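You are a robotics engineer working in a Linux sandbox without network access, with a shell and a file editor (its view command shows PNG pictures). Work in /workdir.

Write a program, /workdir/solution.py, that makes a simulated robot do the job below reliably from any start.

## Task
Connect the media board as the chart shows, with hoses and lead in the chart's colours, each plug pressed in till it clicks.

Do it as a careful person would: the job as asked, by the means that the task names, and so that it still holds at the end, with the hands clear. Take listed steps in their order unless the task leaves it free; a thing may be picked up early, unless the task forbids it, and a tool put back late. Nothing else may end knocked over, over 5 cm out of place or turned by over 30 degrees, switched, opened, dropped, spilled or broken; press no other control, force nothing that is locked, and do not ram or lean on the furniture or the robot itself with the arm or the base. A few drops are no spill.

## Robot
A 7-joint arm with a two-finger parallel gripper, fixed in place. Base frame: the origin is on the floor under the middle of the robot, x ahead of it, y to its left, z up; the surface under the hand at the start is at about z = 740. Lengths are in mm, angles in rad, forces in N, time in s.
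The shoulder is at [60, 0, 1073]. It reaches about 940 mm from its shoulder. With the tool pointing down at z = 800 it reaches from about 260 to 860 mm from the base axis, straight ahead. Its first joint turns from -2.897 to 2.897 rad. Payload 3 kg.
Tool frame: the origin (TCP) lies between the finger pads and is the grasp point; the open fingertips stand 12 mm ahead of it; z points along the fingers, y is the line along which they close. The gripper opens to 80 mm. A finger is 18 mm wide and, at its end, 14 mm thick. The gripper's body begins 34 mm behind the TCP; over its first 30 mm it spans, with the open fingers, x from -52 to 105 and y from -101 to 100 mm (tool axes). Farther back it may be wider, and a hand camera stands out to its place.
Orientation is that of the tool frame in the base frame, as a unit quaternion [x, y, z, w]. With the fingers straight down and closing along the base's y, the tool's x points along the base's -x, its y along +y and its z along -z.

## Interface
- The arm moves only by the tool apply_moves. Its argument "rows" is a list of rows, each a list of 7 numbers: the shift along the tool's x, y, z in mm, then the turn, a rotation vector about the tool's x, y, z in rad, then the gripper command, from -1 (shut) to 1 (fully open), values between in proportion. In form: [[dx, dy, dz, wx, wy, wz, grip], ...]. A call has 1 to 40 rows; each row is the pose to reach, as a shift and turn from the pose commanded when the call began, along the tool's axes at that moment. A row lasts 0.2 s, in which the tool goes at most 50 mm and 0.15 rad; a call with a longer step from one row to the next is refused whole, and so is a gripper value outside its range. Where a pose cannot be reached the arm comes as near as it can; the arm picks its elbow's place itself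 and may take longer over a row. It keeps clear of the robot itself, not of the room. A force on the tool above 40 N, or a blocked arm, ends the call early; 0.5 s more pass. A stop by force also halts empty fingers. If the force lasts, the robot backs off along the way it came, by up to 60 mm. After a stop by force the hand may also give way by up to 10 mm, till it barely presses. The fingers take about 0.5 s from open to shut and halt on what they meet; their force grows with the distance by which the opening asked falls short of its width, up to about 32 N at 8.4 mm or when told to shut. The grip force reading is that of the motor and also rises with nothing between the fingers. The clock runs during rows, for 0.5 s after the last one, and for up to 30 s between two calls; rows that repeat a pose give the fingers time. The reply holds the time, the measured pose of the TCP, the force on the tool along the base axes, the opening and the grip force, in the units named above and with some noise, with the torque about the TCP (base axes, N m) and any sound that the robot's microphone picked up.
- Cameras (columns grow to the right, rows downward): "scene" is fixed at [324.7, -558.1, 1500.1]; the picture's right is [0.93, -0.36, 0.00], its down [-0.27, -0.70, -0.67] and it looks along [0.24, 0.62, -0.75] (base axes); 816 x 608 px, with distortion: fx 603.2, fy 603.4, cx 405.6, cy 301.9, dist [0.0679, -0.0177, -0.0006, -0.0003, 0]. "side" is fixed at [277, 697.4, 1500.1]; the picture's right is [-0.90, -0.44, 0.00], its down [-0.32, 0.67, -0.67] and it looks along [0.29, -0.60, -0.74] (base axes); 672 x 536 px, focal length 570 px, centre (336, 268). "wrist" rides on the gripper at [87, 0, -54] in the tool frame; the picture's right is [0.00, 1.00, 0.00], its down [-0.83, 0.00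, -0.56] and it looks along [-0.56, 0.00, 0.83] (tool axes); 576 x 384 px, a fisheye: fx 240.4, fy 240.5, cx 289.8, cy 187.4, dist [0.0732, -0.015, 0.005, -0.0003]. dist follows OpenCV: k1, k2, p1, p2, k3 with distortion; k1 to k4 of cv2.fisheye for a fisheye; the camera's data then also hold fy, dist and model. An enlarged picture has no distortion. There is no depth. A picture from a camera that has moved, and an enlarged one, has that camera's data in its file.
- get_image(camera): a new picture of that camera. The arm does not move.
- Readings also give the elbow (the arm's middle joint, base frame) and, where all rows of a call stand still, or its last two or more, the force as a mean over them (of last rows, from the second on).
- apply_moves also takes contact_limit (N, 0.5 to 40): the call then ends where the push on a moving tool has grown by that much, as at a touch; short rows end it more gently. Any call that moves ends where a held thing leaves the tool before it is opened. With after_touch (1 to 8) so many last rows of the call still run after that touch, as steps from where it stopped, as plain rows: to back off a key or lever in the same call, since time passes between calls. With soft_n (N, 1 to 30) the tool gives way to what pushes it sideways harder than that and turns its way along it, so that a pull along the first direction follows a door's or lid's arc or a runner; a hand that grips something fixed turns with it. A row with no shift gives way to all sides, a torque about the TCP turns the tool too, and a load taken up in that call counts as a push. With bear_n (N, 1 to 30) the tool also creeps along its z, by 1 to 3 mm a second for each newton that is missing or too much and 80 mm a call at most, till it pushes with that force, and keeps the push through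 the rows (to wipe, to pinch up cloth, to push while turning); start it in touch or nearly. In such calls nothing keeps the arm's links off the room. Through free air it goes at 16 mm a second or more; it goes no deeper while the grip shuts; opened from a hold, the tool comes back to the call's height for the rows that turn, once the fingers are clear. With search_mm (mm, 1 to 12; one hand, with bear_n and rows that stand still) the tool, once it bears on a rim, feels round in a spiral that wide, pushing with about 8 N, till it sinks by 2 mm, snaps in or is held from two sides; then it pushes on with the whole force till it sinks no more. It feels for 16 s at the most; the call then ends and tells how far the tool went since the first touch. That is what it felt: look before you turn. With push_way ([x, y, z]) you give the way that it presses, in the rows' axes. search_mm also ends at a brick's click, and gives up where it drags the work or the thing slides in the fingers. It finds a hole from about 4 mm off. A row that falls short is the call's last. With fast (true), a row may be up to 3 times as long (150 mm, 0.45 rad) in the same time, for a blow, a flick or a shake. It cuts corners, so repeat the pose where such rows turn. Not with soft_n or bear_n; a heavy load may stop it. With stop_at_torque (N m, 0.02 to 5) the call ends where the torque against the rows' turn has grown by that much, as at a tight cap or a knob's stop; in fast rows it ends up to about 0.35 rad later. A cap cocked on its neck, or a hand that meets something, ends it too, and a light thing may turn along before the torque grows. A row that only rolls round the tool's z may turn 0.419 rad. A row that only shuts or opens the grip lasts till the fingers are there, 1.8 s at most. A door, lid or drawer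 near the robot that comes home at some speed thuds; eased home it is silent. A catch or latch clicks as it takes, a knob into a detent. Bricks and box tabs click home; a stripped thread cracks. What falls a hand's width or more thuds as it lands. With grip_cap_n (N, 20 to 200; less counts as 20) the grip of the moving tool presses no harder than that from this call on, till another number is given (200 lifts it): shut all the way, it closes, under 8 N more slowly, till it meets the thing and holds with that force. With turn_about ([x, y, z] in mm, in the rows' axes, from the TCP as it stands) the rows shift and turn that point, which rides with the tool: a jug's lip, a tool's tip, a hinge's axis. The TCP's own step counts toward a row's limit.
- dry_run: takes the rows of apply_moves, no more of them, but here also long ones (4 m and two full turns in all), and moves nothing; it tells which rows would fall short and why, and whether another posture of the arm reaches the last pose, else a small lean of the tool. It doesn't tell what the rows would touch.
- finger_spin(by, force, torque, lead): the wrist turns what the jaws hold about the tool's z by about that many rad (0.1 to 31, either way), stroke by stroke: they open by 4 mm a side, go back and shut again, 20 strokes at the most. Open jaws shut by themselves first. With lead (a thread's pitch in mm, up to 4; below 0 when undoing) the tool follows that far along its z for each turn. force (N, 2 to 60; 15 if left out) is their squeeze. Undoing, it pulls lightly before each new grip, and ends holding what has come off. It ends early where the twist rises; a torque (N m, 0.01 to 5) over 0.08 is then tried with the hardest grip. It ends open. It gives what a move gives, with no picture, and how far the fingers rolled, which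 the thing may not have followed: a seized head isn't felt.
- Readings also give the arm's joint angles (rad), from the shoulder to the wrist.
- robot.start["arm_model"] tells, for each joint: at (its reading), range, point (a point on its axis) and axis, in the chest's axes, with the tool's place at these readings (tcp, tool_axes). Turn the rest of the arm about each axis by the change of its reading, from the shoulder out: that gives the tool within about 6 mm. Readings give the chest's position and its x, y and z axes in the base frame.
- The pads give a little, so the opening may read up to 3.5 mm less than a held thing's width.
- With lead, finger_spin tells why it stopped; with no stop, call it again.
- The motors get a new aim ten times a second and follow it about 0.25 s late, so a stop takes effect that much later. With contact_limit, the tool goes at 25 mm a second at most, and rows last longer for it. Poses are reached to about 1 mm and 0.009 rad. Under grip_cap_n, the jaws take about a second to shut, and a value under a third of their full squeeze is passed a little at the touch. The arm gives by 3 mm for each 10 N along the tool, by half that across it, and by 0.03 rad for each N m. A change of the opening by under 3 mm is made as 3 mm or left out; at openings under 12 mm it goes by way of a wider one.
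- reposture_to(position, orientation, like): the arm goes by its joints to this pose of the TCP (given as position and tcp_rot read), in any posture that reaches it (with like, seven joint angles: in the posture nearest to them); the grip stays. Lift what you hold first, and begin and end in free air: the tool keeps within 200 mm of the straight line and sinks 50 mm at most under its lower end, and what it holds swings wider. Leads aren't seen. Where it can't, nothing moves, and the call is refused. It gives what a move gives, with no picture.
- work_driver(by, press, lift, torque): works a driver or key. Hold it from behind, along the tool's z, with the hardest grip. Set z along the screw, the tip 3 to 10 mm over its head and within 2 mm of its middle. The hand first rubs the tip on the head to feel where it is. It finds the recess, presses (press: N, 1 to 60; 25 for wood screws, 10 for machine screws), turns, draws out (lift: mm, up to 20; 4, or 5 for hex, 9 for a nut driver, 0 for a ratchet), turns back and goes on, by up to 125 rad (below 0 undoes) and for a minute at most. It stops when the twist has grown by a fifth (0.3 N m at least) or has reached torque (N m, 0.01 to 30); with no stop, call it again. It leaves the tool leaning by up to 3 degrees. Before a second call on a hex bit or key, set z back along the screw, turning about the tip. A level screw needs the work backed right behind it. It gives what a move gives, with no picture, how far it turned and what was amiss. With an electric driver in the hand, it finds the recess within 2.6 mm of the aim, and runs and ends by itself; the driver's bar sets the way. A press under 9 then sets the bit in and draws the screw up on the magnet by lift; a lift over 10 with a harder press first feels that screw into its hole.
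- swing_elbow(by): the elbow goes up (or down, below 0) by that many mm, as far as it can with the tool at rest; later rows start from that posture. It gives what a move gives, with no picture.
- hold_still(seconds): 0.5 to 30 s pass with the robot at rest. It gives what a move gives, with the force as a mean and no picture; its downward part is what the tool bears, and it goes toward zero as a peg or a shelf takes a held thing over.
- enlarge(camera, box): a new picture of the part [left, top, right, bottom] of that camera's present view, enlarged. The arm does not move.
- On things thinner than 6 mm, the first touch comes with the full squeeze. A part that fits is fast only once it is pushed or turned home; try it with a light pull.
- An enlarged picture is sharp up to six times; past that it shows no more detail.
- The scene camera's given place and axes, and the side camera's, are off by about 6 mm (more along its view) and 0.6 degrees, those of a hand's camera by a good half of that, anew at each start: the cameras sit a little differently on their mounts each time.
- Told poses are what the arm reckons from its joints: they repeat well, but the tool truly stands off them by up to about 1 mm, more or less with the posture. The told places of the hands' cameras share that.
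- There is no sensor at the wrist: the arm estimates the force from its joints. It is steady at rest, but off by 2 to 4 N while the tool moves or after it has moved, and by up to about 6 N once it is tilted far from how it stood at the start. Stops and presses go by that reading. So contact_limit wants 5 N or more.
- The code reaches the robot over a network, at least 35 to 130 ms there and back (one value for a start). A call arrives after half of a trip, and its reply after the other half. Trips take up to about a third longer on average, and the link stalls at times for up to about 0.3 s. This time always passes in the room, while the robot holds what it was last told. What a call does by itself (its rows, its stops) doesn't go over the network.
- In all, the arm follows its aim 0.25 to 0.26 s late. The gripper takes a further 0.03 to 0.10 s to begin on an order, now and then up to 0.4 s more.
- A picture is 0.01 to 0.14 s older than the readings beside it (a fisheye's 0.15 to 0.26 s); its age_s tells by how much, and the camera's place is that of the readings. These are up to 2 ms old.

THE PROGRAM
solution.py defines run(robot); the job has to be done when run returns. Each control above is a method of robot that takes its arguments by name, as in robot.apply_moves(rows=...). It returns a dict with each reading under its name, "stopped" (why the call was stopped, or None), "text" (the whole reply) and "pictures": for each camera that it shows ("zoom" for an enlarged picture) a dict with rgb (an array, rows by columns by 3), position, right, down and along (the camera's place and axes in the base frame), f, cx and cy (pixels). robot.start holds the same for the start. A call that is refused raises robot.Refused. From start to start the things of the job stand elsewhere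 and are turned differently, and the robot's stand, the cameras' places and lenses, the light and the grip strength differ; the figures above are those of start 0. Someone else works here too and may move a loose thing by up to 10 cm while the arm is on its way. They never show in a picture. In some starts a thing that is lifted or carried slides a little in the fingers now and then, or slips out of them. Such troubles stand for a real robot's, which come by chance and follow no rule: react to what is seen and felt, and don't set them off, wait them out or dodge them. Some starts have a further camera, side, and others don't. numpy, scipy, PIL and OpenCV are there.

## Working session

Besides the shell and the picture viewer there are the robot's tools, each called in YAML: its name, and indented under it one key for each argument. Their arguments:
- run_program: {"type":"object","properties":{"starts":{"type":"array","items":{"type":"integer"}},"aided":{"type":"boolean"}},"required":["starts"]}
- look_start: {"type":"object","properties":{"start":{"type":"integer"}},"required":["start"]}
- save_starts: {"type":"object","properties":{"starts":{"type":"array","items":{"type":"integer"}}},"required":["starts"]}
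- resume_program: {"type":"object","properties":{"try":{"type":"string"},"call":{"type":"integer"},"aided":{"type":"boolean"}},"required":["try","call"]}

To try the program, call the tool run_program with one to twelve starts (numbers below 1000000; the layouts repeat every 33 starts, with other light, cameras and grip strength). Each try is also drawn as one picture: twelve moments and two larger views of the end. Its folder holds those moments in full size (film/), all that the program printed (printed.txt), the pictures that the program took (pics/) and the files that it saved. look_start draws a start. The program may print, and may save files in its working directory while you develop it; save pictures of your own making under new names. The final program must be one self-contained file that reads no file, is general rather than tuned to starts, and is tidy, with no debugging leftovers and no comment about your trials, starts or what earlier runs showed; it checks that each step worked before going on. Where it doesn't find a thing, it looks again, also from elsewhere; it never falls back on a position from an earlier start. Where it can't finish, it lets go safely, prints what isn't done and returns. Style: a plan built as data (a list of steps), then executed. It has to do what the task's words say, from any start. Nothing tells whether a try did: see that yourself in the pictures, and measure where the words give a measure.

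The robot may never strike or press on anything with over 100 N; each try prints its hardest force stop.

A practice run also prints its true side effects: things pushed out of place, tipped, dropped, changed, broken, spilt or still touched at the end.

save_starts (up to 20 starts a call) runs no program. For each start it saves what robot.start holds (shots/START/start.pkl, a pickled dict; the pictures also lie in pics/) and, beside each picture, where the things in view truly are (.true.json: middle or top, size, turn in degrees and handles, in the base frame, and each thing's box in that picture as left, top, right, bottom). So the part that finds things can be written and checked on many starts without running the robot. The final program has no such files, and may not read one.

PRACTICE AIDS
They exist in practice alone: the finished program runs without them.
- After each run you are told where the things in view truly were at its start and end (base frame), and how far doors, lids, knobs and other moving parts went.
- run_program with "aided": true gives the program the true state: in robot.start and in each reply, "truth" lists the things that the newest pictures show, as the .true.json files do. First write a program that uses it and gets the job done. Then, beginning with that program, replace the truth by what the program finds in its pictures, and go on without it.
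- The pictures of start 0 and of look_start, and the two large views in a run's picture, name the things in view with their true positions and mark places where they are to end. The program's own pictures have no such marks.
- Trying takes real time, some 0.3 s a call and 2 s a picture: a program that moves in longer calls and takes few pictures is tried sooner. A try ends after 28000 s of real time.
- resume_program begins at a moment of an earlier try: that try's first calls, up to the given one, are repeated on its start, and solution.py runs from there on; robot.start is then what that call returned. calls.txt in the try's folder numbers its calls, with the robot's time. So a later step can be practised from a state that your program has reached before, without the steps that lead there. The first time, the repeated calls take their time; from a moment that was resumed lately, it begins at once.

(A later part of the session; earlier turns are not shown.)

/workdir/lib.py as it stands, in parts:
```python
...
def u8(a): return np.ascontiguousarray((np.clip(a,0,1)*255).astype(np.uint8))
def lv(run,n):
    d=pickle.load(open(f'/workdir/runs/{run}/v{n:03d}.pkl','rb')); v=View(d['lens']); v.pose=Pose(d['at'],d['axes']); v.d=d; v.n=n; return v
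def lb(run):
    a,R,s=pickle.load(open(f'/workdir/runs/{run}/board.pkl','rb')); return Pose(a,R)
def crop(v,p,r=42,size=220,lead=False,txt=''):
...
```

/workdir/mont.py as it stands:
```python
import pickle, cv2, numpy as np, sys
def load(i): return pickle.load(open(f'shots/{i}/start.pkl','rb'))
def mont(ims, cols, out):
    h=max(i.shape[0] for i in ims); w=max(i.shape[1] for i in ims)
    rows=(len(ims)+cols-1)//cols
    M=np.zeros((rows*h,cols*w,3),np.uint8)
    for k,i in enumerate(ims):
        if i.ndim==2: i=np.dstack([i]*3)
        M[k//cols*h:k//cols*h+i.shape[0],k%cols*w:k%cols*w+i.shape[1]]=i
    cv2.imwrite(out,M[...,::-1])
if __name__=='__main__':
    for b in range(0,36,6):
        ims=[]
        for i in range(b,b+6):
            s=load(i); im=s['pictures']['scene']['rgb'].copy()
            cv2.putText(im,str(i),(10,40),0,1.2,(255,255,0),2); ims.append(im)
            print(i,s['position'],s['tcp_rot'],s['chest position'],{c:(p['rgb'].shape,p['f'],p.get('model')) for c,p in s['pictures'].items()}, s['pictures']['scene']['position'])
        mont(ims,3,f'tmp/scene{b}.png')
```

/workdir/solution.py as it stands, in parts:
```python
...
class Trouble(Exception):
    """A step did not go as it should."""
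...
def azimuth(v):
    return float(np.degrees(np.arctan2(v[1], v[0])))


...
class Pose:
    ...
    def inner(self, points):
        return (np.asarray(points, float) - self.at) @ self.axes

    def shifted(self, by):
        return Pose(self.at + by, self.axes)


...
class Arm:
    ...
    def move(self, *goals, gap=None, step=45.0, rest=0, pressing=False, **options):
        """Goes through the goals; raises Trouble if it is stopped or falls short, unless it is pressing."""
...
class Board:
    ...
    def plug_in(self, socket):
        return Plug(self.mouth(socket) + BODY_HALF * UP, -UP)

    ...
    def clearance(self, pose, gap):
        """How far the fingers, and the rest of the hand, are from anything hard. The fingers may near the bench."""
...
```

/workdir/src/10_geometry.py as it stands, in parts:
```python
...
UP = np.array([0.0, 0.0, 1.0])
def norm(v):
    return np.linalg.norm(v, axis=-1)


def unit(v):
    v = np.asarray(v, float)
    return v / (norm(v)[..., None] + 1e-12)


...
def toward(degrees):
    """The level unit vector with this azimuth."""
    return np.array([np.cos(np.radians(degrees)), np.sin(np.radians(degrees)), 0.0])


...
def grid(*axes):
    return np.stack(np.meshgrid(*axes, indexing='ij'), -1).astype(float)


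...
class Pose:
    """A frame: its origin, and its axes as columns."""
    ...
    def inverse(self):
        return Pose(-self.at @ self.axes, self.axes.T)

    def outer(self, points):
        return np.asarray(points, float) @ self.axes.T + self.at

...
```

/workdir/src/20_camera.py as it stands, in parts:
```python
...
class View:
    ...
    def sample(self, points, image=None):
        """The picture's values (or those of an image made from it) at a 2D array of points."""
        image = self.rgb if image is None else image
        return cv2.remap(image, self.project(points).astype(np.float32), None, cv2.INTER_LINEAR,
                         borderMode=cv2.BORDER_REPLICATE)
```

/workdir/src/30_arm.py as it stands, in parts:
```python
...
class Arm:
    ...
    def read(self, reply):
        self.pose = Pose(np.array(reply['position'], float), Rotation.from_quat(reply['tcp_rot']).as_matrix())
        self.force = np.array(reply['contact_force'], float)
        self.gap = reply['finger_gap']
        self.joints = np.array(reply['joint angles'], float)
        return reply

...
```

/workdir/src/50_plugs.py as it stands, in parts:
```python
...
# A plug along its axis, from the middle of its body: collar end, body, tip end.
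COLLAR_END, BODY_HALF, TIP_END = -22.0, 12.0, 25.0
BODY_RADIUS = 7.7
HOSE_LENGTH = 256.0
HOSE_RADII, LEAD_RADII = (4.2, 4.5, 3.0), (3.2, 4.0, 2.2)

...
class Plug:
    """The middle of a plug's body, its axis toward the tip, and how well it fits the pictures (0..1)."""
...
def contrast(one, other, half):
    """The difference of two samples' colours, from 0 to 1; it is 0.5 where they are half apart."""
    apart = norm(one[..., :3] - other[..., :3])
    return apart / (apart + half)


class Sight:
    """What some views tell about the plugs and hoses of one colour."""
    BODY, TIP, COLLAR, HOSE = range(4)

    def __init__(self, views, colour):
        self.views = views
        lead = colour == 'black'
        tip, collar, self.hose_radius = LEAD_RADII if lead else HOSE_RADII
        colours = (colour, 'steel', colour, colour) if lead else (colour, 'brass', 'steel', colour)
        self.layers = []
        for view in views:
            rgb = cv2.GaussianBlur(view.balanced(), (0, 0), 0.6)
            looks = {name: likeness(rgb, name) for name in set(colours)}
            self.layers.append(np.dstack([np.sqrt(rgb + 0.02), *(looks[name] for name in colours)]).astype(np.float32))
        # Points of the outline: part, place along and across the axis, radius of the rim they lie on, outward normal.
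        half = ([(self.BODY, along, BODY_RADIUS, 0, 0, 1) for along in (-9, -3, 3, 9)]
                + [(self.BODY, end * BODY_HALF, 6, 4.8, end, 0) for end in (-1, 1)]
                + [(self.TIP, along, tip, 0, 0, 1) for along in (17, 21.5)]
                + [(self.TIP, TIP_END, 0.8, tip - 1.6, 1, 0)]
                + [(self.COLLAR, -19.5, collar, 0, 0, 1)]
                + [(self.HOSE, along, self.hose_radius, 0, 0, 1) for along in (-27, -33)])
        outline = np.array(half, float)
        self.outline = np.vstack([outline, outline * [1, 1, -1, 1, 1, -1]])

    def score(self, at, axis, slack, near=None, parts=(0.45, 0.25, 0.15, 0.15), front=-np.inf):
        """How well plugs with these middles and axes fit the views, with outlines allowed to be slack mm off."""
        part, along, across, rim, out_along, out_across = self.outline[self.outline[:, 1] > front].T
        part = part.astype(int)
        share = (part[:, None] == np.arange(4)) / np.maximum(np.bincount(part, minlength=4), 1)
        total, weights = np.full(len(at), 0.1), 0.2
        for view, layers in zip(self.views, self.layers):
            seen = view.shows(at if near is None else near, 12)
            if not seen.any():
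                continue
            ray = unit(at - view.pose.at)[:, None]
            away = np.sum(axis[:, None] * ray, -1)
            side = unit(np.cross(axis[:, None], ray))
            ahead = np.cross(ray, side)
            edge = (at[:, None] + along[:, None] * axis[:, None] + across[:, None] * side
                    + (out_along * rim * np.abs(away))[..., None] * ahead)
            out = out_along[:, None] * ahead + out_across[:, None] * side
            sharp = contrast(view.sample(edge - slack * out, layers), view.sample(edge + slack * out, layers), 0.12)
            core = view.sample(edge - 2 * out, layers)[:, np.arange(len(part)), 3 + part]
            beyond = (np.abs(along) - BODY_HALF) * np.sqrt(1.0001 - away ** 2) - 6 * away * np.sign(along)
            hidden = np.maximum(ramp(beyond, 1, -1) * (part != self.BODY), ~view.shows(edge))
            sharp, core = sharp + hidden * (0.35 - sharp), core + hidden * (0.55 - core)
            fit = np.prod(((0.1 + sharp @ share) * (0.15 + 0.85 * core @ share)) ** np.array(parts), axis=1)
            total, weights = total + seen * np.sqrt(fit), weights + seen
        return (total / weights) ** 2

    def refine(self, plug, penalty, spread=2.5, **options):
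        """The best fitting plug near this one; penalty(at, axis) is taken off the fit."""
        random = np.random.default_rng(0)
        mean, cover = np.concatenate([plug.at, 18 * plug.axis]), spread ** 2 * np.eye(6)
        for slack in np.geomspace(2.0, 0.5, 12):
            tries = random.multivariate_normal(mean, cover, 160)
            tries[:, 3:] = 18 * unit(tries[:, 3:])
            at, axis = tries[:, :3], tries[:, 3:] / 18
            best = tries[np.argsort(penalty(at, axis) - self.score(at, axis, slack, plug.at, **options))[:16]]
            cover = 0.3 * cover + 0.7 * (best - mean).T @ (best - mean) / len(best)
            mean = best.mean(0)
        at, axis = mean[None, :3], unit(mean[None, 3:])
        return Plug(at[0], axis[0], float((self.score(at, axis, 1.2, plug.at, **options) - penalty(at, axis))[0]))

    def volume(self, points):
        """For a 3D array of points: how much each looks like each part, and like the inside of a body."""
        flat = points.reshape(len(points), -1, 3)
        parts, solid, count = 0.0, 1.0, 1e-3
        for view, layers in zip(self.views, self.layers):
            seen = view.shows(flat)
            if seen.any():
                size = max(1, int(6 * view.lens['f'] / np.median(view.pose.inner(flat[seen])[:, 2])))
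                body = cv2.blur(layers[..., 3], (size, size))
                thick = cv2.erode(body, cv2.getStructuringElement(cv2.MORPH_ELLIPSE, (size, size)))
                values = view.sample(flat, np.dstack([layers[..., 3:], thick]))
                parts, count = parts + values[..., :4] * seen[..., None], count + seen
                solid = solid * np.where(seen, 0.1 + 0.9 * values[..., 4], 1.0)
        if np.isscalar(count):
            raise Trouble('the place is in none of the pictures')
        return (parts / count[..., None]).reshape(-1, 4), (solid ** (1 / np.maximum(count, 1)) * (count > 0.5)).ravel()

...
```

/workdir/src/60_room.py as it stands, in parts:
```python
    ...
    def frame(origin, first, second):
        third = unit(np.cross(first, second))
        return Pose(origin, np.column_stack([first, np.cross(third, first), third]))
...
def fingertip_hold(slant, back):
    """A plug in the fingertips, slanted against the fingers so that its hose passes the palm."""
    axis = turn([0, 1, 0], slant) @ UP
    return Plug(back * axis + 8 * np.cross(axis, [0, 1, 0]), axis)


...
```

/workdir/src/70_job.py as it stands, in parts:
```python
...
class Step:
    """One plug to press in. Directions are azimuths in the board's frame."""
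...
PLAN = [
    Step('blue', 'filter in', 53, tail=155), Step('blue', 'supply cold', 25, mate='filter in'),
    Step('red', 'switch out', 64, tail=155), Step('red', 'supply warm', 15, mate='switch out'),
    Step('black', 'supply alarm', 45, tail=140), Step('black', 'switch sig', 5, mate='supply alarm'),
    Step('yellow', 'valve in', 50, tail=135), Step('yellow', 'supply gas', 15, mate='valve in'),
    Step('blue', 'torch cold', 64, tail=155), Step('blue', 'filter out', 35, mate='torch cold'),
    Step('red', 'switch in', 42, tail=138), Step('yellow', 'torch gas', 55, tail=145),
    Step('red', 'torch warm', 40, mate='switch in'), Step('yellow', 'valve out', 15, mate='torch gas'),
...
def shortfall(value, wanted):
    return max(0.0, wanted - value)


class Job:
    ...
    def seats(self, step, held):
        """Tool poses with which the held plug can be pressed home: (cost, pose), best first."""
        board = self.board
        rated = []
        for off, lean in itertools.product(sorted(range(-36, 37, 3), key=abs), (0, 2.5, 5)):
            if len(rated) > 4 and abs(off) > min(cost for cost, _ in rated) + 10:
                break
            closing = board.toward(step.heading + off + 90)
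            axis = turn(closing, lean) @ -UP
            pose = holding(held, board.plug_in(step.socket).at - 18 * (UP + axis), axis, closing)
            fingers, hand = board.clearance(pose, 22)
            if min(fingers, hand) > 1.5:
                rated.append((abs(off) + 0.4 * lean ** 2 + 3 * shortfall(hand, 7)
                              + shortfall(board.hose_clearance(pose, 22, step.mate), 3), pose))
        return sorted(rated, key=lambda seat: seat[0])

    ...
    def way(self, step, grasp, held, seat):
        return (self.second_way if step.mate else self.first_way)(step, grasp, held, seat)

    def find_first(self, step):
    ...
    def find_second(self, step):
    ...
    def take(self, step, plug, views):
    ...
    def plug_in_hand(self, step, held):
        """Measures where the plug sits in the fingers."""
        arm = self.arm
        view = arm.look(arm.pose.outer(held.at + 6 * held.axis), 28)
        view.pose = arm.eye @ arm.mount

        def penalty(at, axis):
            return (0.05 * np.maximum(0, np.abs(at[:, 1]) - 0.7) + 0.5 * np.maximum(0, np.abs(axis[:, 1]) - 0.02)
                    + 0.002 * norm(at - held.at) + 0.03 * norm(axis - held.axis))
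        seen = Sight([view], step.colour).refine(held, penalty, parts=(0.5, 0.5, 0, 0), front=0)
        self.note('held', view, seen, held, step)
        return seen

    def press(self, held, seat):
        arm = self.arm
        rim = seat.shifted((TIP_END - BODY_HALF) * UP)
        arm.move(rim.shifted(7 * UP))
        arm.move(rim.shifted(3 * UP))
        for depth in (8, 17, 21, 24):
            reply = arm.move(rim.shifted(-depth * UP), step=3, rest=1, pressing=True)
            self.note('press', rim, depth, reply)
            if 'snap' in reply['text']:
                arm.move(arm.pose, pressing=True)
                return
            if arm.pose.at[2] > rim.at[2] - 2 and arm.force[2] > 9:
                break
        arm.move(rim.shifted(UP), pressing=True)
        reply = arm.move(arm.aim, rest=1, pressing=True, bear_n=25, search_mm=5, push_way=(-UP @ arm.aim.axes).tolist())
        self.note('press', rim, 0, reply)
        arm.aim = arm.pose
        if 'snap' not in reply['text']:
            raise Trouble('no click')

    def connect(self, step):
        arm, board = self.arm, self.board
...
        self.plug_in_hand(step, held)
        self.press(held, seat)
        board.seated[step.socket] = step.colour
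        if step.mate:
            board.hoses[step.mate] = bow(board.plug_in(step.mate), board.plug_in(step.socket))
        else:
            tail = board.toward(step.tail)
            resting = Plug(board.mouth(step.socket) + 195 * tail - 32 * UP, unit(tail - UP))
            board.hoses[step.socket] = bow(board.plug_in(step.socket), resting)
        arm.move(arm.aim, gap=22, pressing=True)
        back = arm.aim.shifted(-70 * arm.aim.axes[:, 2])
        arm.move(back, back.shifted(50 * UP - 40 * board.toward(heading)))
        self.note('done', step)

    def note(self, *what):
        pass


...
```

run_program:
  starts: [0,5,12]

```text
start 0: the program ran to its end; ended at 60 s after 41 calls; force stops 0; side effects: none; picture: runs/012_start0/film.png
truly, at the start (base frame, mm): blue hose middle [487.0, -148.0, 744.0]; blue hose plug middle [492.0, 1.0, 747.0], turned 177.0 degrees; blue hose plug middle [482.0, -298.0, 747.0], turned 176.0 degrees; blue hose middle [633.0, 284.0, 744.0]; blue hose plug middle [637.0, 433.0, 747.0], turned 177.0 degrees; blue hose plug middle [629.0, 134.0, 747.0], turned 177.0 degrees; red hose middle [484.0, 300.0, 744.0]; red hose plug middle [497.0, 449.0, 747.0], turned 177.0 degrees; red hose plug middle [472.0, 151.0, 747.0], turned 176.0 degrees; red hose middle [576.0, -144.0, 744.0]; red hose plug middle [581.0, 6.0, 747.0], turned -180.0 degrees; red hose plug middle [571.0, -293.0, 747.0], turned 179.0 degrees; yellow hose middle [547.0, 308.0, 744.0]; yellow hose plug middle [567.0, 456.0, 747.0], turned 173.0 degrees; yellow hose plug middle [527.0, 160.0, 747.0], turned 172.0 degrees; yellow hose middle [534.0, -55.0, 744.0]
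truly, at the end (base frame, mm): blue hose middle [487.0, -148.0, 744.0]; blue hose plug middle [492.0, 1.0, 747.0], turned 177.0 degrees; blue hose plug middle [482.0, -298.0, 747.0], turned 176.0 degrees; blue hose middle [744.0, 208.0, 841.0]; blue hose plug middle [798.0, 139.0, 803.0], turned 53.0 degrees; blue hose plug middle [654.0, 270.0, 760.0], turned -154.0 degrees; red hose middle [484.0, 300.0, 744.0]; red hose plug middle [497.0, 449.0, 747.0], turned 177.0 degrees; red hose plug middle [472.0, 151.0, 747.0], turned 176.0 degrees; red hose middle [576.0, -144.0, 744.0]; red hose plug middle [581.0, 6.0, 747.0], turned -180.0 degrees; red hose plug middle [571.0, -293.0, 747.0], turned 179.0 degrees; yellow hose middle [547.0, 308.0, 744.0]; yellow hose plug middle [567.0, 456.0, 747.0], turned 169.0 degrees; yellow hose plug middle [527.0, 160.0, 747.0], turned 170.0 degrees; yellow hose middle [534.0, -55.0, 744.0]

start 5: the program ran to its end; ended at 68 s after 41 calls; force stops 0; side effects: mb blue1 a is still touched; picture: runs/012_start5/film.png
truly, at the start (base frame, mm): blue hose middle [458.0, -178.0, 744.0]; blue hose plug middle [458.0, -29.0, 747.0], turned 179.0 degrees; blue hose plug middle [459.0, -328.0, 747.0], turned 178.0 degrees; blue hose middle [578.0, 221.0, 744.0]; blue hose plug middle [612.0, 367.0, 747.0], turned 166.0 degrees; blue hose plug middle [544.0, 75.0, 747.0], turned 165.0 degrees; red hose middle [447.0, 224.0, 744.0]; red hose plug middle [443.0, 373.0, 747.0], turned -177.0 degrees; red hose plug middle [450.0, 74.0, 747.0], turned -178.0 degrees; red hose middle [534.0, -188.0, 744.0]; red hose plug middle [533.0, -39.0, 747.0], turned -177.0 degrees; red hose plug middle [536.0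, -338.0, 747.0], turned -178.0 degrees; yellow hose middle [489.0, 258.0, 744.0]; yellow hose plug middle [496.0, 408.0, 747.0], turned 178.0 degrees; yellow hose plug middle [482.0, 109.0, 747.0], turned 177.0 degrees; yellow hose middle [496.0, -159.0, 744.0]
truly, at the end (base frame, mm): blue hose middle [458.0, -178.0, 744.0]; blue hose plug middle [458.0, -29.0, 747.0], turned 179.0 degrees; blue hose plug middle [459.0, -328.0, 747.0], turned 178.0 degrees; blue hose middle [693.0, 161.0, 844.0]; blue hose plug middle [749.0, 90.0, 809.0], turned 52.0 degrees; blue hose plug middle [603.0, 220.0, 760.0], turned -150.0 degrees; red hose middle [447.0, 224.0, 744.0]; red hose plug middle [443.0, 373.0, 747.0], turned -177.0 degrees; red hose plug middle [450.0, 74.0, 747.0], turned -178.0 degrees; red hose middle [534.0, -188.0, 744.0]; red hose plug middle [533.0, -39.0, 747.0], turned -177.0 degrees; red hose plug middle [536.0, -338.0, 747.0], turned -178.0 degrees; yellow hose middle [489.0, 258.0, 744.0]; yellow hose plug middle [496.0, 408.0, 747.0], turned 176.0 degrees; yellow hose plug middle [482.0, 109.0, 747.0], turned 176.0 degrees; yellow hose middle [496.0, -159.0, 744.0]

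start 12: the program ran to its end; ended at 63 s after 38 calls; force stops 0; side effects: mb blue1 a is still touched; picture: runs/012_start12/film.png
truly, at the start (base frame, mm): blue hose middle [452.0, -32.0, 744.0]; blue hose plug middle [442.0, 117.0, 747.0], turned -177.0 degrees; blue hose plug middle [462.0, -181.0, 747.0], turned -178.0 degrees; blue hose middle [547.0, 408.0, 744.0]; blue hose plug middle [532.0, 557.0, 747.0], turned -175.0 degrees; blue hose plug middle [561.0, 259.0, 747.0], turned -176.0 degrees; red hose middle [435.0, 446.0, 744.0]; red hose plug middle [423.0, 595.0, 747.0], turned -173.0 degrees; red hose plug middle [448.0, 297.0, 747.0], turned -174.0 degrees; red hose middle [527.0, 43.0, 744.0]; red hose plug middle [521.0, 192.0, 747.0], turned -176.0 degrees; red hose plug middle [532.0, -107.0, 747.0], turned -177.0 degrees; yellow hose middle [496.0, 461.0, 744.0]; yellow hose plug middle [487.0, 610.0, 747.0], turned -176.0 degrees; yellow hose plug middle [506.0, 312.0, 747.0], turned -176.0 degrees; yellow hose middle [490.0, 40.0, 744.0]
truly, at the end (base frame, mm): blue hose middle [452.0, -32.0, 744.0]; blue hose plug middle [442.0, 117.0, 747.0], turned -177.0 degrees; blue hose plug middle [462.0, -181.0, 747.0], turned -178.0 degrees; blue hose middle [696.0, 363.0, 844.0]; blue hose plug middle [749.0, 290.0, 809.0], turned 53.0 degrees; blue hose plug middle [604.0, 418.0, 760.0], turned -156.0 degrees; red hose middle [435.0, 446.0, 744.0]; red hose plug middle [423.0, 595.0, 747.0], turned -173.0 degrees; red hose plug middle [448.0, 297.0, 747.0], turned -174.0 degrees; red hose middle [527.0, 43.0, 744.0]; red hose plug middle [521.0, 192.0, 747.0], turned -176.0 degrees; red hose plug middle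 [532.0, -107.0, 747.0], turned -177.0 degrees; yellow hose middle [515.0, 460.0, 744.0]; yellow hose plug middle [489.0, 607.0, 747.0], turned -168.0 degrees; yellow hose plug middle [520.0, 311.0, 747.0], turned 173.0 degrees; yellow hose middle [490.0, 40.0, 744.0]
```

```bash
cd /workdir; tail -n 100 runs/012_*/log.txt | cut -c1-300
```

```text
==> runs/012_start0/log.txt <==
 22.3 board [745.   90.7 740. ] [ 1.6 -0.5  5. ]
 28.2  plugs blue [7, 8] 0.69 [-108.4  340.7    7.5] 87 -1
 33.4  plugs blue [7, 8, 9] 0.72 [-107.7  341.5    6.5] 88 0
 36.2  down err [-0.5 -0.1  0.5] [ 2.4 -0.2 -1.8] [] [0.3 1.  0.3 1.6 1.2 0.5 1. ]
 50.6  held v10 fit 0.76 tip along 0.1 n 4.1 y 0.8 pitch 6.4 gap 13.9 [-0.2  0.8  0.4  1.7  0.8  0.3 -1.6]
 53.9  press 8 [ 0.5  0.5 -4.3] [1.9 3.  3.7] 13.9 []
 55.5  press 17 [ 0.5  0.3 -8.3] [-1.6  1.4 14.4] 13.9 []
 56.7  press 21 [ 0.4  0.2 -9. ] [-3.6  1.4 19.5] 13.9 []
 57.9  press 24 [  0.5  -0.1 -13.4] [-4.7  2.1 16.7] 13.9 ['heard: snap']
Traceback (most recent call last):
  File "solution.py", line 933, in run
    try: _run(robot)
         ~~~~^^^^^^^
  File "solution.py", line 873, in run
    job.connect(step)
    ~~~~~~~~~~~^^^^^^
  File "solution.py", line 861, in connect
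    arm.move(back, back.shifted(50 * UP - 40 * board.toward(heading)))
                                                            ^^^^^^^
NameError: name 'heading' is not defined. Did you mean: 'holding'?


==> runs/012_start12/log.txt <==
 23.1 board [694.6 239.1 740. ] [2.4 2.6 4.6]
 29.3  plugs blue [7, 8] 0.69 [-163.7  314.9    7. ] 94 -1
 34.6  plugs blue [7, 8, 9] 0.71 [-162.9  315.9    5.7] 95 0
 37.3  down err [ 0.3 -0.6  1.6] [-1.1 -1.9  5.2] [] [0.7 0.9 0.2 1.6 1.3 0.5 1.1]
 51.6  held v10 fit 0.79 tip along 0.0 n 1.5 y -0.2 pitch 5.2 gap 13.9 [ 0.1  0.8  0.4  1.7  1.   0.2 -1.6]
 55.1  press 8 [ 0.1  0.5 -0.4] [-2.9 -1.4 14.2] 13.9 []
 63.3  press 0 [ 1.1  2.6 -6.7] [-1.3 -2.   2.4] 13.9 ['the tool went since the first touch: [1.3, 1.7, -6.2]', 'stopped in row 2: it sank and bears again, or is held from two sides; the commanded pose is now the measured one']
Traceback (most recent call last):
  File "solution.py", line 933, in run
    try: _run(robot)
         ~~~~^^^^^^^
  File "solution.py", line 873, in run
    job.connect(step)
    ~~~~~~~~~~~^^^^^^
  File "solution.py", line 851, in connect
    self.press(held, seat)
    ~~~~~~~~~~^^^^^^^^^^^^
  File "solution.py", line 844, in press
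    raise Trouble('no click')
<run_path>.Trouble: no click


==> runs/012_start5/log.txt <==
 22.6 board [695.5  40.5 740.2] [ 1.1 -0.   1.7]
 28.5  plugs blue [7, 8] 0.69 [-84.4 324.7   7.1] 76 -1
 33.8  plugs blue [7, 8, 9] 0.71 [-84.  325.    6.7] 76 -1
 36.5  down err [-0.4 -0.1  2.5] [-2.2  3.8  8.9] [] [-0.2  1.   0.9  1.9  1.1 -0.1  0.9]
 51.0  held v10 fit 0.75 tip along -0.7 n 6.4 y 0.5 pitch 10.9 gap 14.0 [ 0.2  0.6 -0.1  1.8  1.4  0.6 -2. ]
 54.5  press 8 [-0.7 -0.1 -3.8] [-4.8  2.4 11.2] 14.0 []
 56.1  press 17 [-0.2  0.2 -6.6] [-8.1  2.3 22.4] 14.0 []
 57.3  press 21 [ 0.1  0.3 -7. ] [-8.8  1.4 29.1] 14.0 []
 58.5  press 24 [ 0.5  0.4 -7.6] [-9.3  2.9 34. ] 14.0 []
 67.7  press 0 [-2.3 -1.3 -8.8] [-3.6 -1.3  5.4] 14.0 ['the tool went since the first touch: [-2.0, -1.4, -4.7]', 'stopped in row 2: it sank and bears again, or is held from two sides; the commanded pose is now the measured one']
Traceback (most recent call last):
  File "solution.py", line 933, in run
    try: _run(robot)
         ~~~~^^^^^^^
  File "solution.py", line 873, in run
    job.connect(step)
    ~~~~~~~~~~~^^^^^^
  File "solution.py", line 851, in connect
    self.press(held, seat)
    ~~~~~~~~~~^^^^^^^^^^^^
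  File "solution.py", line 844, in press
    raise Trouble('no click')
<run_path>.Trouble: no click
```

```bash
cd /workdir; python3 -c "
from lib import *
ims=[u8(lv('012_start%d'%s,10).rgb) for s in (0,5,12)]+[cv2.resize(cv2.imread('runs/012_start%d/crops.png'%s)[:,400:600,::-1],(576,576)) for s in (0,5,12)]
mont(ims,3,'tmp/a.png')"; cat runs/012_start5/calls.txt | tail -20; ls runs/012_start5/film
```

```text
22 26.5 s enlarge
23 28.5 s apply_moves
24 28.6 s enlarge
25 29.2 s dry_run
26 33.8 s apply_moves
27 33.9 s enlarge
28 35.0 s apply_moves
29 36.5 s apply_moves
30 37.4 s apply_moves
31 44.0 s apply_moves
32 51.0 s apply_moves
33 51.1 s enlarge
34 52.1 s apply_moves
35 52.9 s apply_moves
36 54.5 s apply_moves
37 56.1 s apply_moves
38 57.3 s apply_moves
39 58.5 s apply_moves
40 59.4 s apply_moves
41 67.7 s apply_moves
00_0s.png
01_5s.png
02_12s.png
03_17s.png
04_23s.png
05_28s.png
06_34s.png
07_44s.png
08_51s.png
09_56s.png
10_68s.png
11_68s.png
```

View /workdir/tmp/a.png

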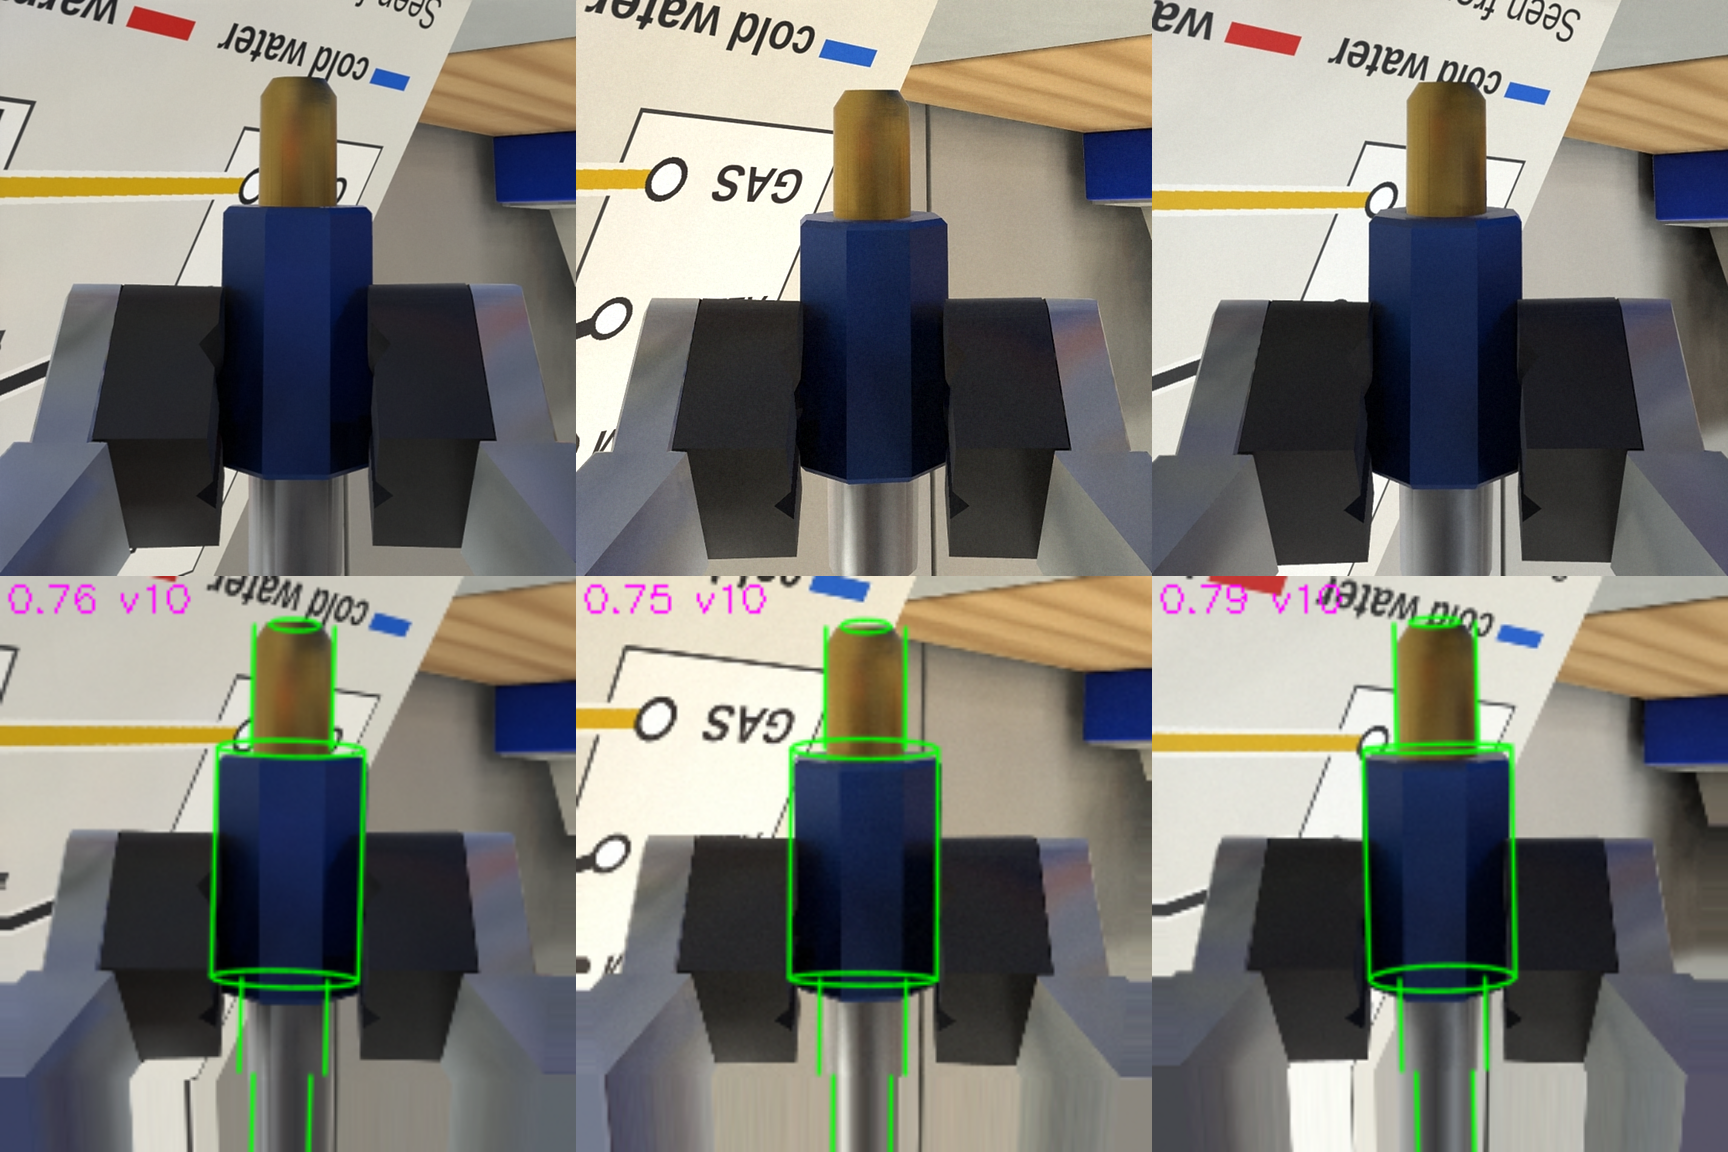

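View /workdir/runs/012_start5/film.png

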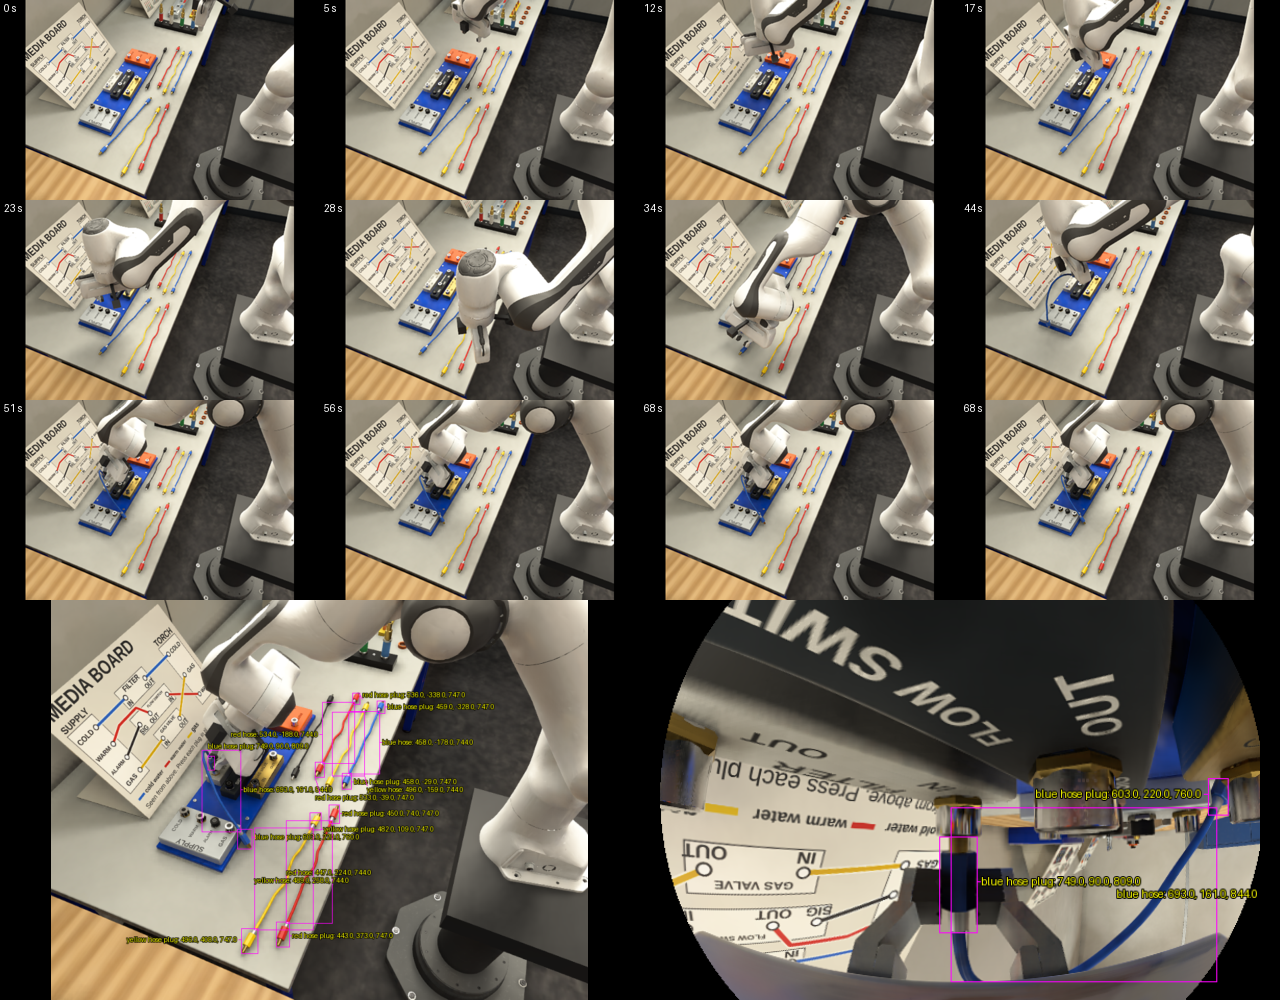

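```bash
cd /workdir; cat > t6.py <<'EOF'
from lib import *
from scipy.ndimage import gaussian_filter1d as gf
def edge(prof,g,lo,hi):
    d=norm(gf(prof,3,axis=0,order=1)); m=(g>lo)&(g<hi); i=np.flatnonzero(m)[d[m].argmax()]; return g[i]
ims=[]
for s,c,az in [(0,(-107.7,341.5),88),(5,(-84,325),76),(12,(-162.9,315.9),95)]:
    run='012_start%d'%s; B=lb(run); v=lv(run,9); at=B.outer([*c,0]); at[2]=747.4; a=toward(az); sd=np.cross(UP,a)
    t=np.arange(-40,32,.05); u=np.arange(-12,12,.05); im=v.sample(at+t[None,:,None]*a+u[:,None,None]*sd)
    print(s,'ray',unit(at-v.pose.at)@np.c_[a,sd,UP],norm(at-v.pose.at))
    for n,t0,t1,r in [('tip',16,21,4),('body',-9,9,7.4),('collar',-20,-16,4.5),('hose',-32,-26,3)]:
        p=im[:,(t>t0)&(t<t1)].mean(1); print('  ',n,round((edge(p,u,r-.7,r+1)-edge(p,u,-r-1,-r+.7))/2,2),end='')
    p=im[abs(u)<1.5].mean(0); print('  ends',np.round([edge(p,t,k-2.5,k+2.5) for k in (-22,-13,11,25)],2))
    ims.append(u8(im[::2,::2]))
mont(ims,1,'tmp/a.png')
EOF
python3 t6.py; python3 -c "
import json; d=json.load(open('/workdir/shots/0/pics/000_scene.true.json')); print(d[1] if isinstance(d,list) else list(d.values())[0][1])"
```

```text
0 ray [-0.09  0.01 -1.  ] 174.32416448671728
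   tip 3.85   body 7.58   collar 4.53   hose 2.85  ends [-22.75 -12.85  12.3   25.55]
5 ray [-0.12 -0.09 -0.99] 175.10561384237957
   tip 3.88   body 7.55   collar 4.53   hose 2.88  ends [-22.8  -13.05  12.15  25.5 ]
12 ray [-0.1   0.02 -0.99] 173.21371039149355
   tip 4.0   body 7.6   collar 4.55   hose 2.93  ends [-22.95 -13.1   12.2   25.55]Traceback (most recent call last):
  File "<string>", line 2, in <module>
    import json; d=json.load(open('/workdir/shots/0/pics/000_scene.true.json')); print(d[1] if isinstance(d,list) else list(d.values())[0][1])
                                                                                                                       ~~~~~~~~~~~~~~~~~~~^^^
TypeError: 'float' object is not subscriptable
```

View /workdir/tmp/a.png

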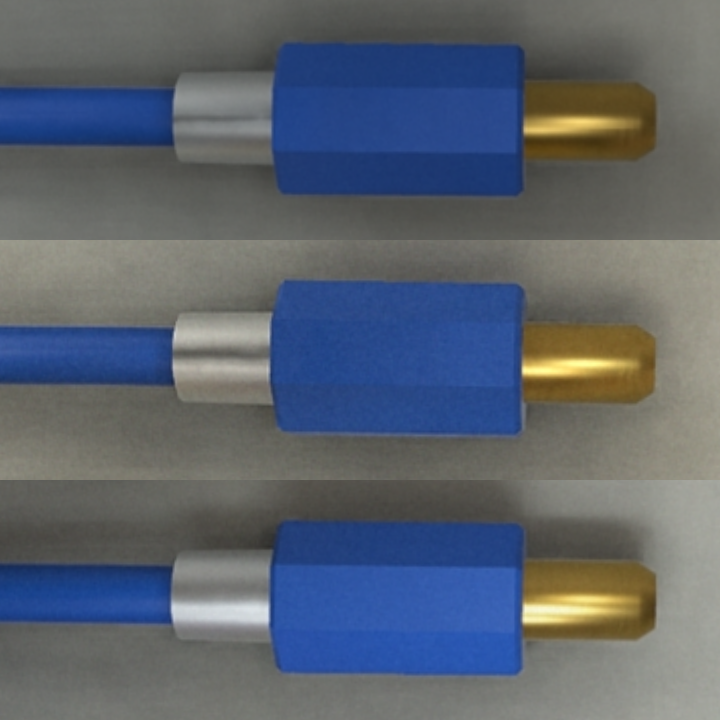

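```bash
cd /workdir; python3 - <<'EOF'
s=open('src/50_plugs.py').read()
s=s.replace("BODY_RADIUS = 7.7","BODY_RADIUS = 7.55").replace("(4.2, 4.5, 3.0), (3.2, 4.0, 2.2)","(3.9, 4.5, 3.0), (2.9, 4.0, 2.2)").replace("-22.0, 12.0, 25.0","-22.0, 12.0, 25.3")
a=s.index("    def refine"); b=s.index("    def volume")
s=s[:a]+'''    def refine(self, plug, penalty):
        """The best fitting plug near this one; penalty(at, axis) is taken off the fit."""
        def merit(at, axis, slack):
            return self.score(at, axis, slack, plug.at) - penalty(at, axis)
        return climb(merit, plug, np.geomspace(2.0, 0.5, 12), 1.2)

    def held(self, expected):
        """The plug between the fingers; the one view and the plugs are in the tool frame."""
        view, layers = self.views[0], self.layers[0]
        tip, collar, _ = self.radii
        # Edges clear of the fingers: part, place along, across and toward the camera, outward normal, weight.
        half = np.array([(self.TIP, along, tip, 0, 0, 1, 1) for along in (14, 16, 18, 20, 22)]
                        + [(self.BODY, along, BODY_RADIUS, 0.5, 0, 1, 0.7) for along in (6, 8, 10)]
                        + [(self.COLLAR, along, collar, 0, 0, 1, 0.7) for along in (-15, -17, -19)]
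                        + [(self.TIP, TIP_END, 1, 1, 1, 0, 3), (self.BODY, BODY_HALF, 5.5, 4, 1, 0, 1.5),
                           (self.BODY, BODY_HALF, 1.5, 6, 1, 0, 1.5), (self.BODY, -BODY_HALF, 2, 6.7, -1, 0, 3)])
        part, along, across, near, out_along, out_across, weight = np.vstack([half, half * [1, 1, -1, 1, 1, -1, 1]]).T

        def merit(at, axis, slack):
            front = unit(np.cross([0, 1, 0], axis))
            axes = np.stack([axis, np.cross(axis, front), front], 1)
            edge = at[:, None] + np.column_stack([along, across, near]) @ axes
            out = np.column_stack([out_along, out_across, 0 * near]) @ axes
            sharp = sum(contrast(view.sample(edge - reach * out, layers), view.sample(edge + reach * out, layers), 0.15)
                        for reach in (slack, slack / 2)) / 2
            core = view.sample(edge - 1.5 * out, layers)[:, np.arange(len(part)), 3 + part.astype(int)]
            return ((sharp * (0.6 + 0.4 * core)) @ weight / weight.sum()
                    - 0.05 * np.maximum(0, np.abs(at[:, 1]) - 1) - 0.5 * np.maximum(0, np.abs(axis[:, 1]) - 0.03)
                    - 0.001 * norm(at - expected.at) - 0.03 * norm(axis - expected.axis))

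        shifts = grid(np.arange(-9, 10), [0], np.arange(-9, 10), np.arange(-42, 43, 6)).reshape(-1, 4)
        at = expected.at + shifts[:, :3]
        axis = Rotation.from_euler('y', shifts[:, 3], degrees=True).apply(expected.axis)
        best = merit(at, axis, 1.2).argmax()
        return max((climb(merit, start, np.geomspace(1.0, 0.16, 16), 0.3) for start in (expected, Plug(at[best], axis[best]))),
                   key=lambda plug: plug.fit)

'''+s[b:]
s=s.replace('''class Sight:''','''def climb(merit, plug, slacks, last_slack):
    """The plug of the highest merit(at, axis, slack) near this one, by a random search that narrows down."""
    random = np.random.default_rng(0)
    mean, cover = np.concatenate([plug.at, 18 * plug.axis]), (1.25 * slacks[0]) ** 2 * np.eye(6)
    for slack in slacks:
        tries = random.multivariate_normal(mean, cover, 160)
        tries[:, 3:] = 18 * unit(tries[:, 3:])
        best = tries[np.argsort(-merit(tries[:, :3], tries[:, 3:] / 18, slack))[:16]]
        cover = 0.3 * cover + 0.7 * (best - mean).T @ (best - mean) / len(best)
        mean = best.mean(0)
    at, axis = mean[None, :3], unit(mean[None, 3:])
    return Plug(at[0], axis[0], float(merit(at, axis, last_slack)[0]))


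class Sight:''')
s=s.replace("        tip, collar, self.hose_radius = LEAD_RADII if lead else HOSE_RADII","        self.radii = tip, collar, hose = LEAD_RADII if lead else HOSE_RADII").replace("self.hose_radius","hose")
s=s.replace(", near=None, parts=(0.45, 0.25, 0.15, 0.15), front=-np.inf):",", near=None):").replace("self.outline[self.outline[:, 1] > front].T","self.outline.T").replace("** np.array(parts)","** [0.45, 0.25, 0.15, 0.15]")
open('src/50_plugs.py','w').write(s)
s=open('src/70_job.py').read()
a=s.index("\n        def penalty(at, axis):"); b=s.index("        self.note('held'")
s=s[:a]+"        seen = Sight([view], step.colour).held(held)\n"+s[b:]
s=s.replace("held.at + 6 * held.axis), 28)","held.at + 3 * held.axis), 33)")
open('src/70_job.py','w').write(s)
EOF
cat > t6.py <<'EOF'
from lib import *
ims=[]
for s in (0,5,12):
    run='012_start%d'%s; v=lv(run,10); v.pose=Pose(v.d['tcp'],v.d['R']).inverse()@v.pose; h=fingertip_hold(43,8.5); n=np.cross(h.axis,[0,1,0])
    for e in (h,fingertip_hold(50,6),fingertip_hold(35,11)):
        t=time.time(); p=Sight([v],'blue').held(e); d=p.tip-h.tip
        print(s,'fit %.2f tip along %.1f n %.1f y %.1f pitch %.1f'%(p.fit,d@h.axis,d@n,d[1],np.degrees(p.axis@n)),round(time.time()-t,2))
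    ims.append(crop(v,p,30,500))
mont(ims,3,'tmp/a.png')
EOF
python3 t6.py
```

```text
0 fit 0.68 tip along -0.5 n 0.0 y 0.3 pitch 0.1 0.18
0 fit 0.68 tip along -0.5 n 0.0 y 0.3 pitch 0.1 0.15
0 fit 0.68 tip along -0.5 n 0.0 y 0.3 pitch 0.2 0.15
5 fit 0.64 tip along -0.8 n 1.2 y -0.3 pitch -2.9 0.14
5 fit 0.64 tip along -0.8 n 1.1 y -0.3 pitch -3.3 0.14
5 fit 0.64 tip along -0.8 n 1.2 y -0.3 pitch -2.8 0.14
12 fit 0.70 tip along -0.5 n -2.6 y 0.2 pitch -4.8 0.13
12 fit 0.70 tip along -0.5 n -2.7 y 0.2 pitch -5.0 0.15
12 fit 0.69 tip along -0.5 n -2.6 y 0.1 pitch -4.9 0.14
```

```bash
cd /workdir; python3 - <<'EOF'
s=open('src/70_job.py').read()
s=s.replace("Step('blue', 'filter in', 53, tail=155), Step('blue', 'supply cold', 25, mate='filter in')","Step('blue', 'supply cold', 45, tail=132), Step('blue', 'filter in', 53, mate='supply cold')")
s=s.replace("'switch out', 64, tail=155","'switch out', 67, tail=150").replace("'supply alarm', 45, tail=140","'supply alarm', 48, tail=135").replace("64, tail=155","63, tail=152").replace("42, tail=138","43, tail=132").replace("55, tail=145","58, tail=145")
s=s.replace("0.4 * lean ** 2 + 3 * shortfall(hand, 7)","3 * lean + 2 * shortfall(hand, 6)")
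a=s.index("    def press"); b=s.index("        board.seated[step.socket] =")
s=s[:a]+'''    def press(self, seat):
        """Presses the held plug toward its seat; tells whether it clicked."""
        arm = self.arm
        rim = seat.shifted((TIP_END - BODY_HALF) * UP)
        arm.move(rim.shifted(7 * UP), step=15)
        arm.move(rim.shifted(3 * UP))
        for depth in (7, 18, 22, 25, 28):
            reply = arm.move(rim.shifted(-depth * UP), step=3, rest=1, pressing=True)
            self.note('press', rim, depth, reply)
            clicked = 'snap' in reply['text']
            on_rim = arm.pose.at[2] > rim.at[2] - 2 and arm.force[2] > 9
            if clicked or on_rim or reply['stopped'] or arm.force[2] > 31:
                break
        arm.move(arm.pose, step=4, pressing=True)
        return clicked

    def connect(self, step):
        arm, board = self.arm, self.board
        grasp, held, seat = self.take(step, *(self.find_second(step) if step.mate else self.find_first(step)))
        arm.move(*self.way(step, grasp, held, seat), step=30, rest=2)
        for attempt in range(3):
            held = self.plug_in_hand(step, held)
            seat = self.seats(step, held)[0][1]
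            self.note('seat', azimuth(seat.axes[:, 1]) - 90, np.degrees(seat.axes @ held.axis), np.array(board.clearance(seat, 22)))
            if self.press(seat):
                break
            self.plug_in_hand(step, held)
            arm.move(seat.shifted(25 * UP), step=5, rest=2)
        else:
            raise Trouble('no click')
        self.plug_in_hand(step, Plug(arm.pose.inner(board.plug_in(step.socket).at), -UP @ arm.pose.axes))
'''+s[b:]
s=s.replace("50 * UP - 40 * board.toward(heading)","20 * UP - 50 * back.axes[:, 2]")
open('src/70_job.py','w').write(s)
EOF
cat src/*.py dev.py > solution.py
```

```text
(no output)
```

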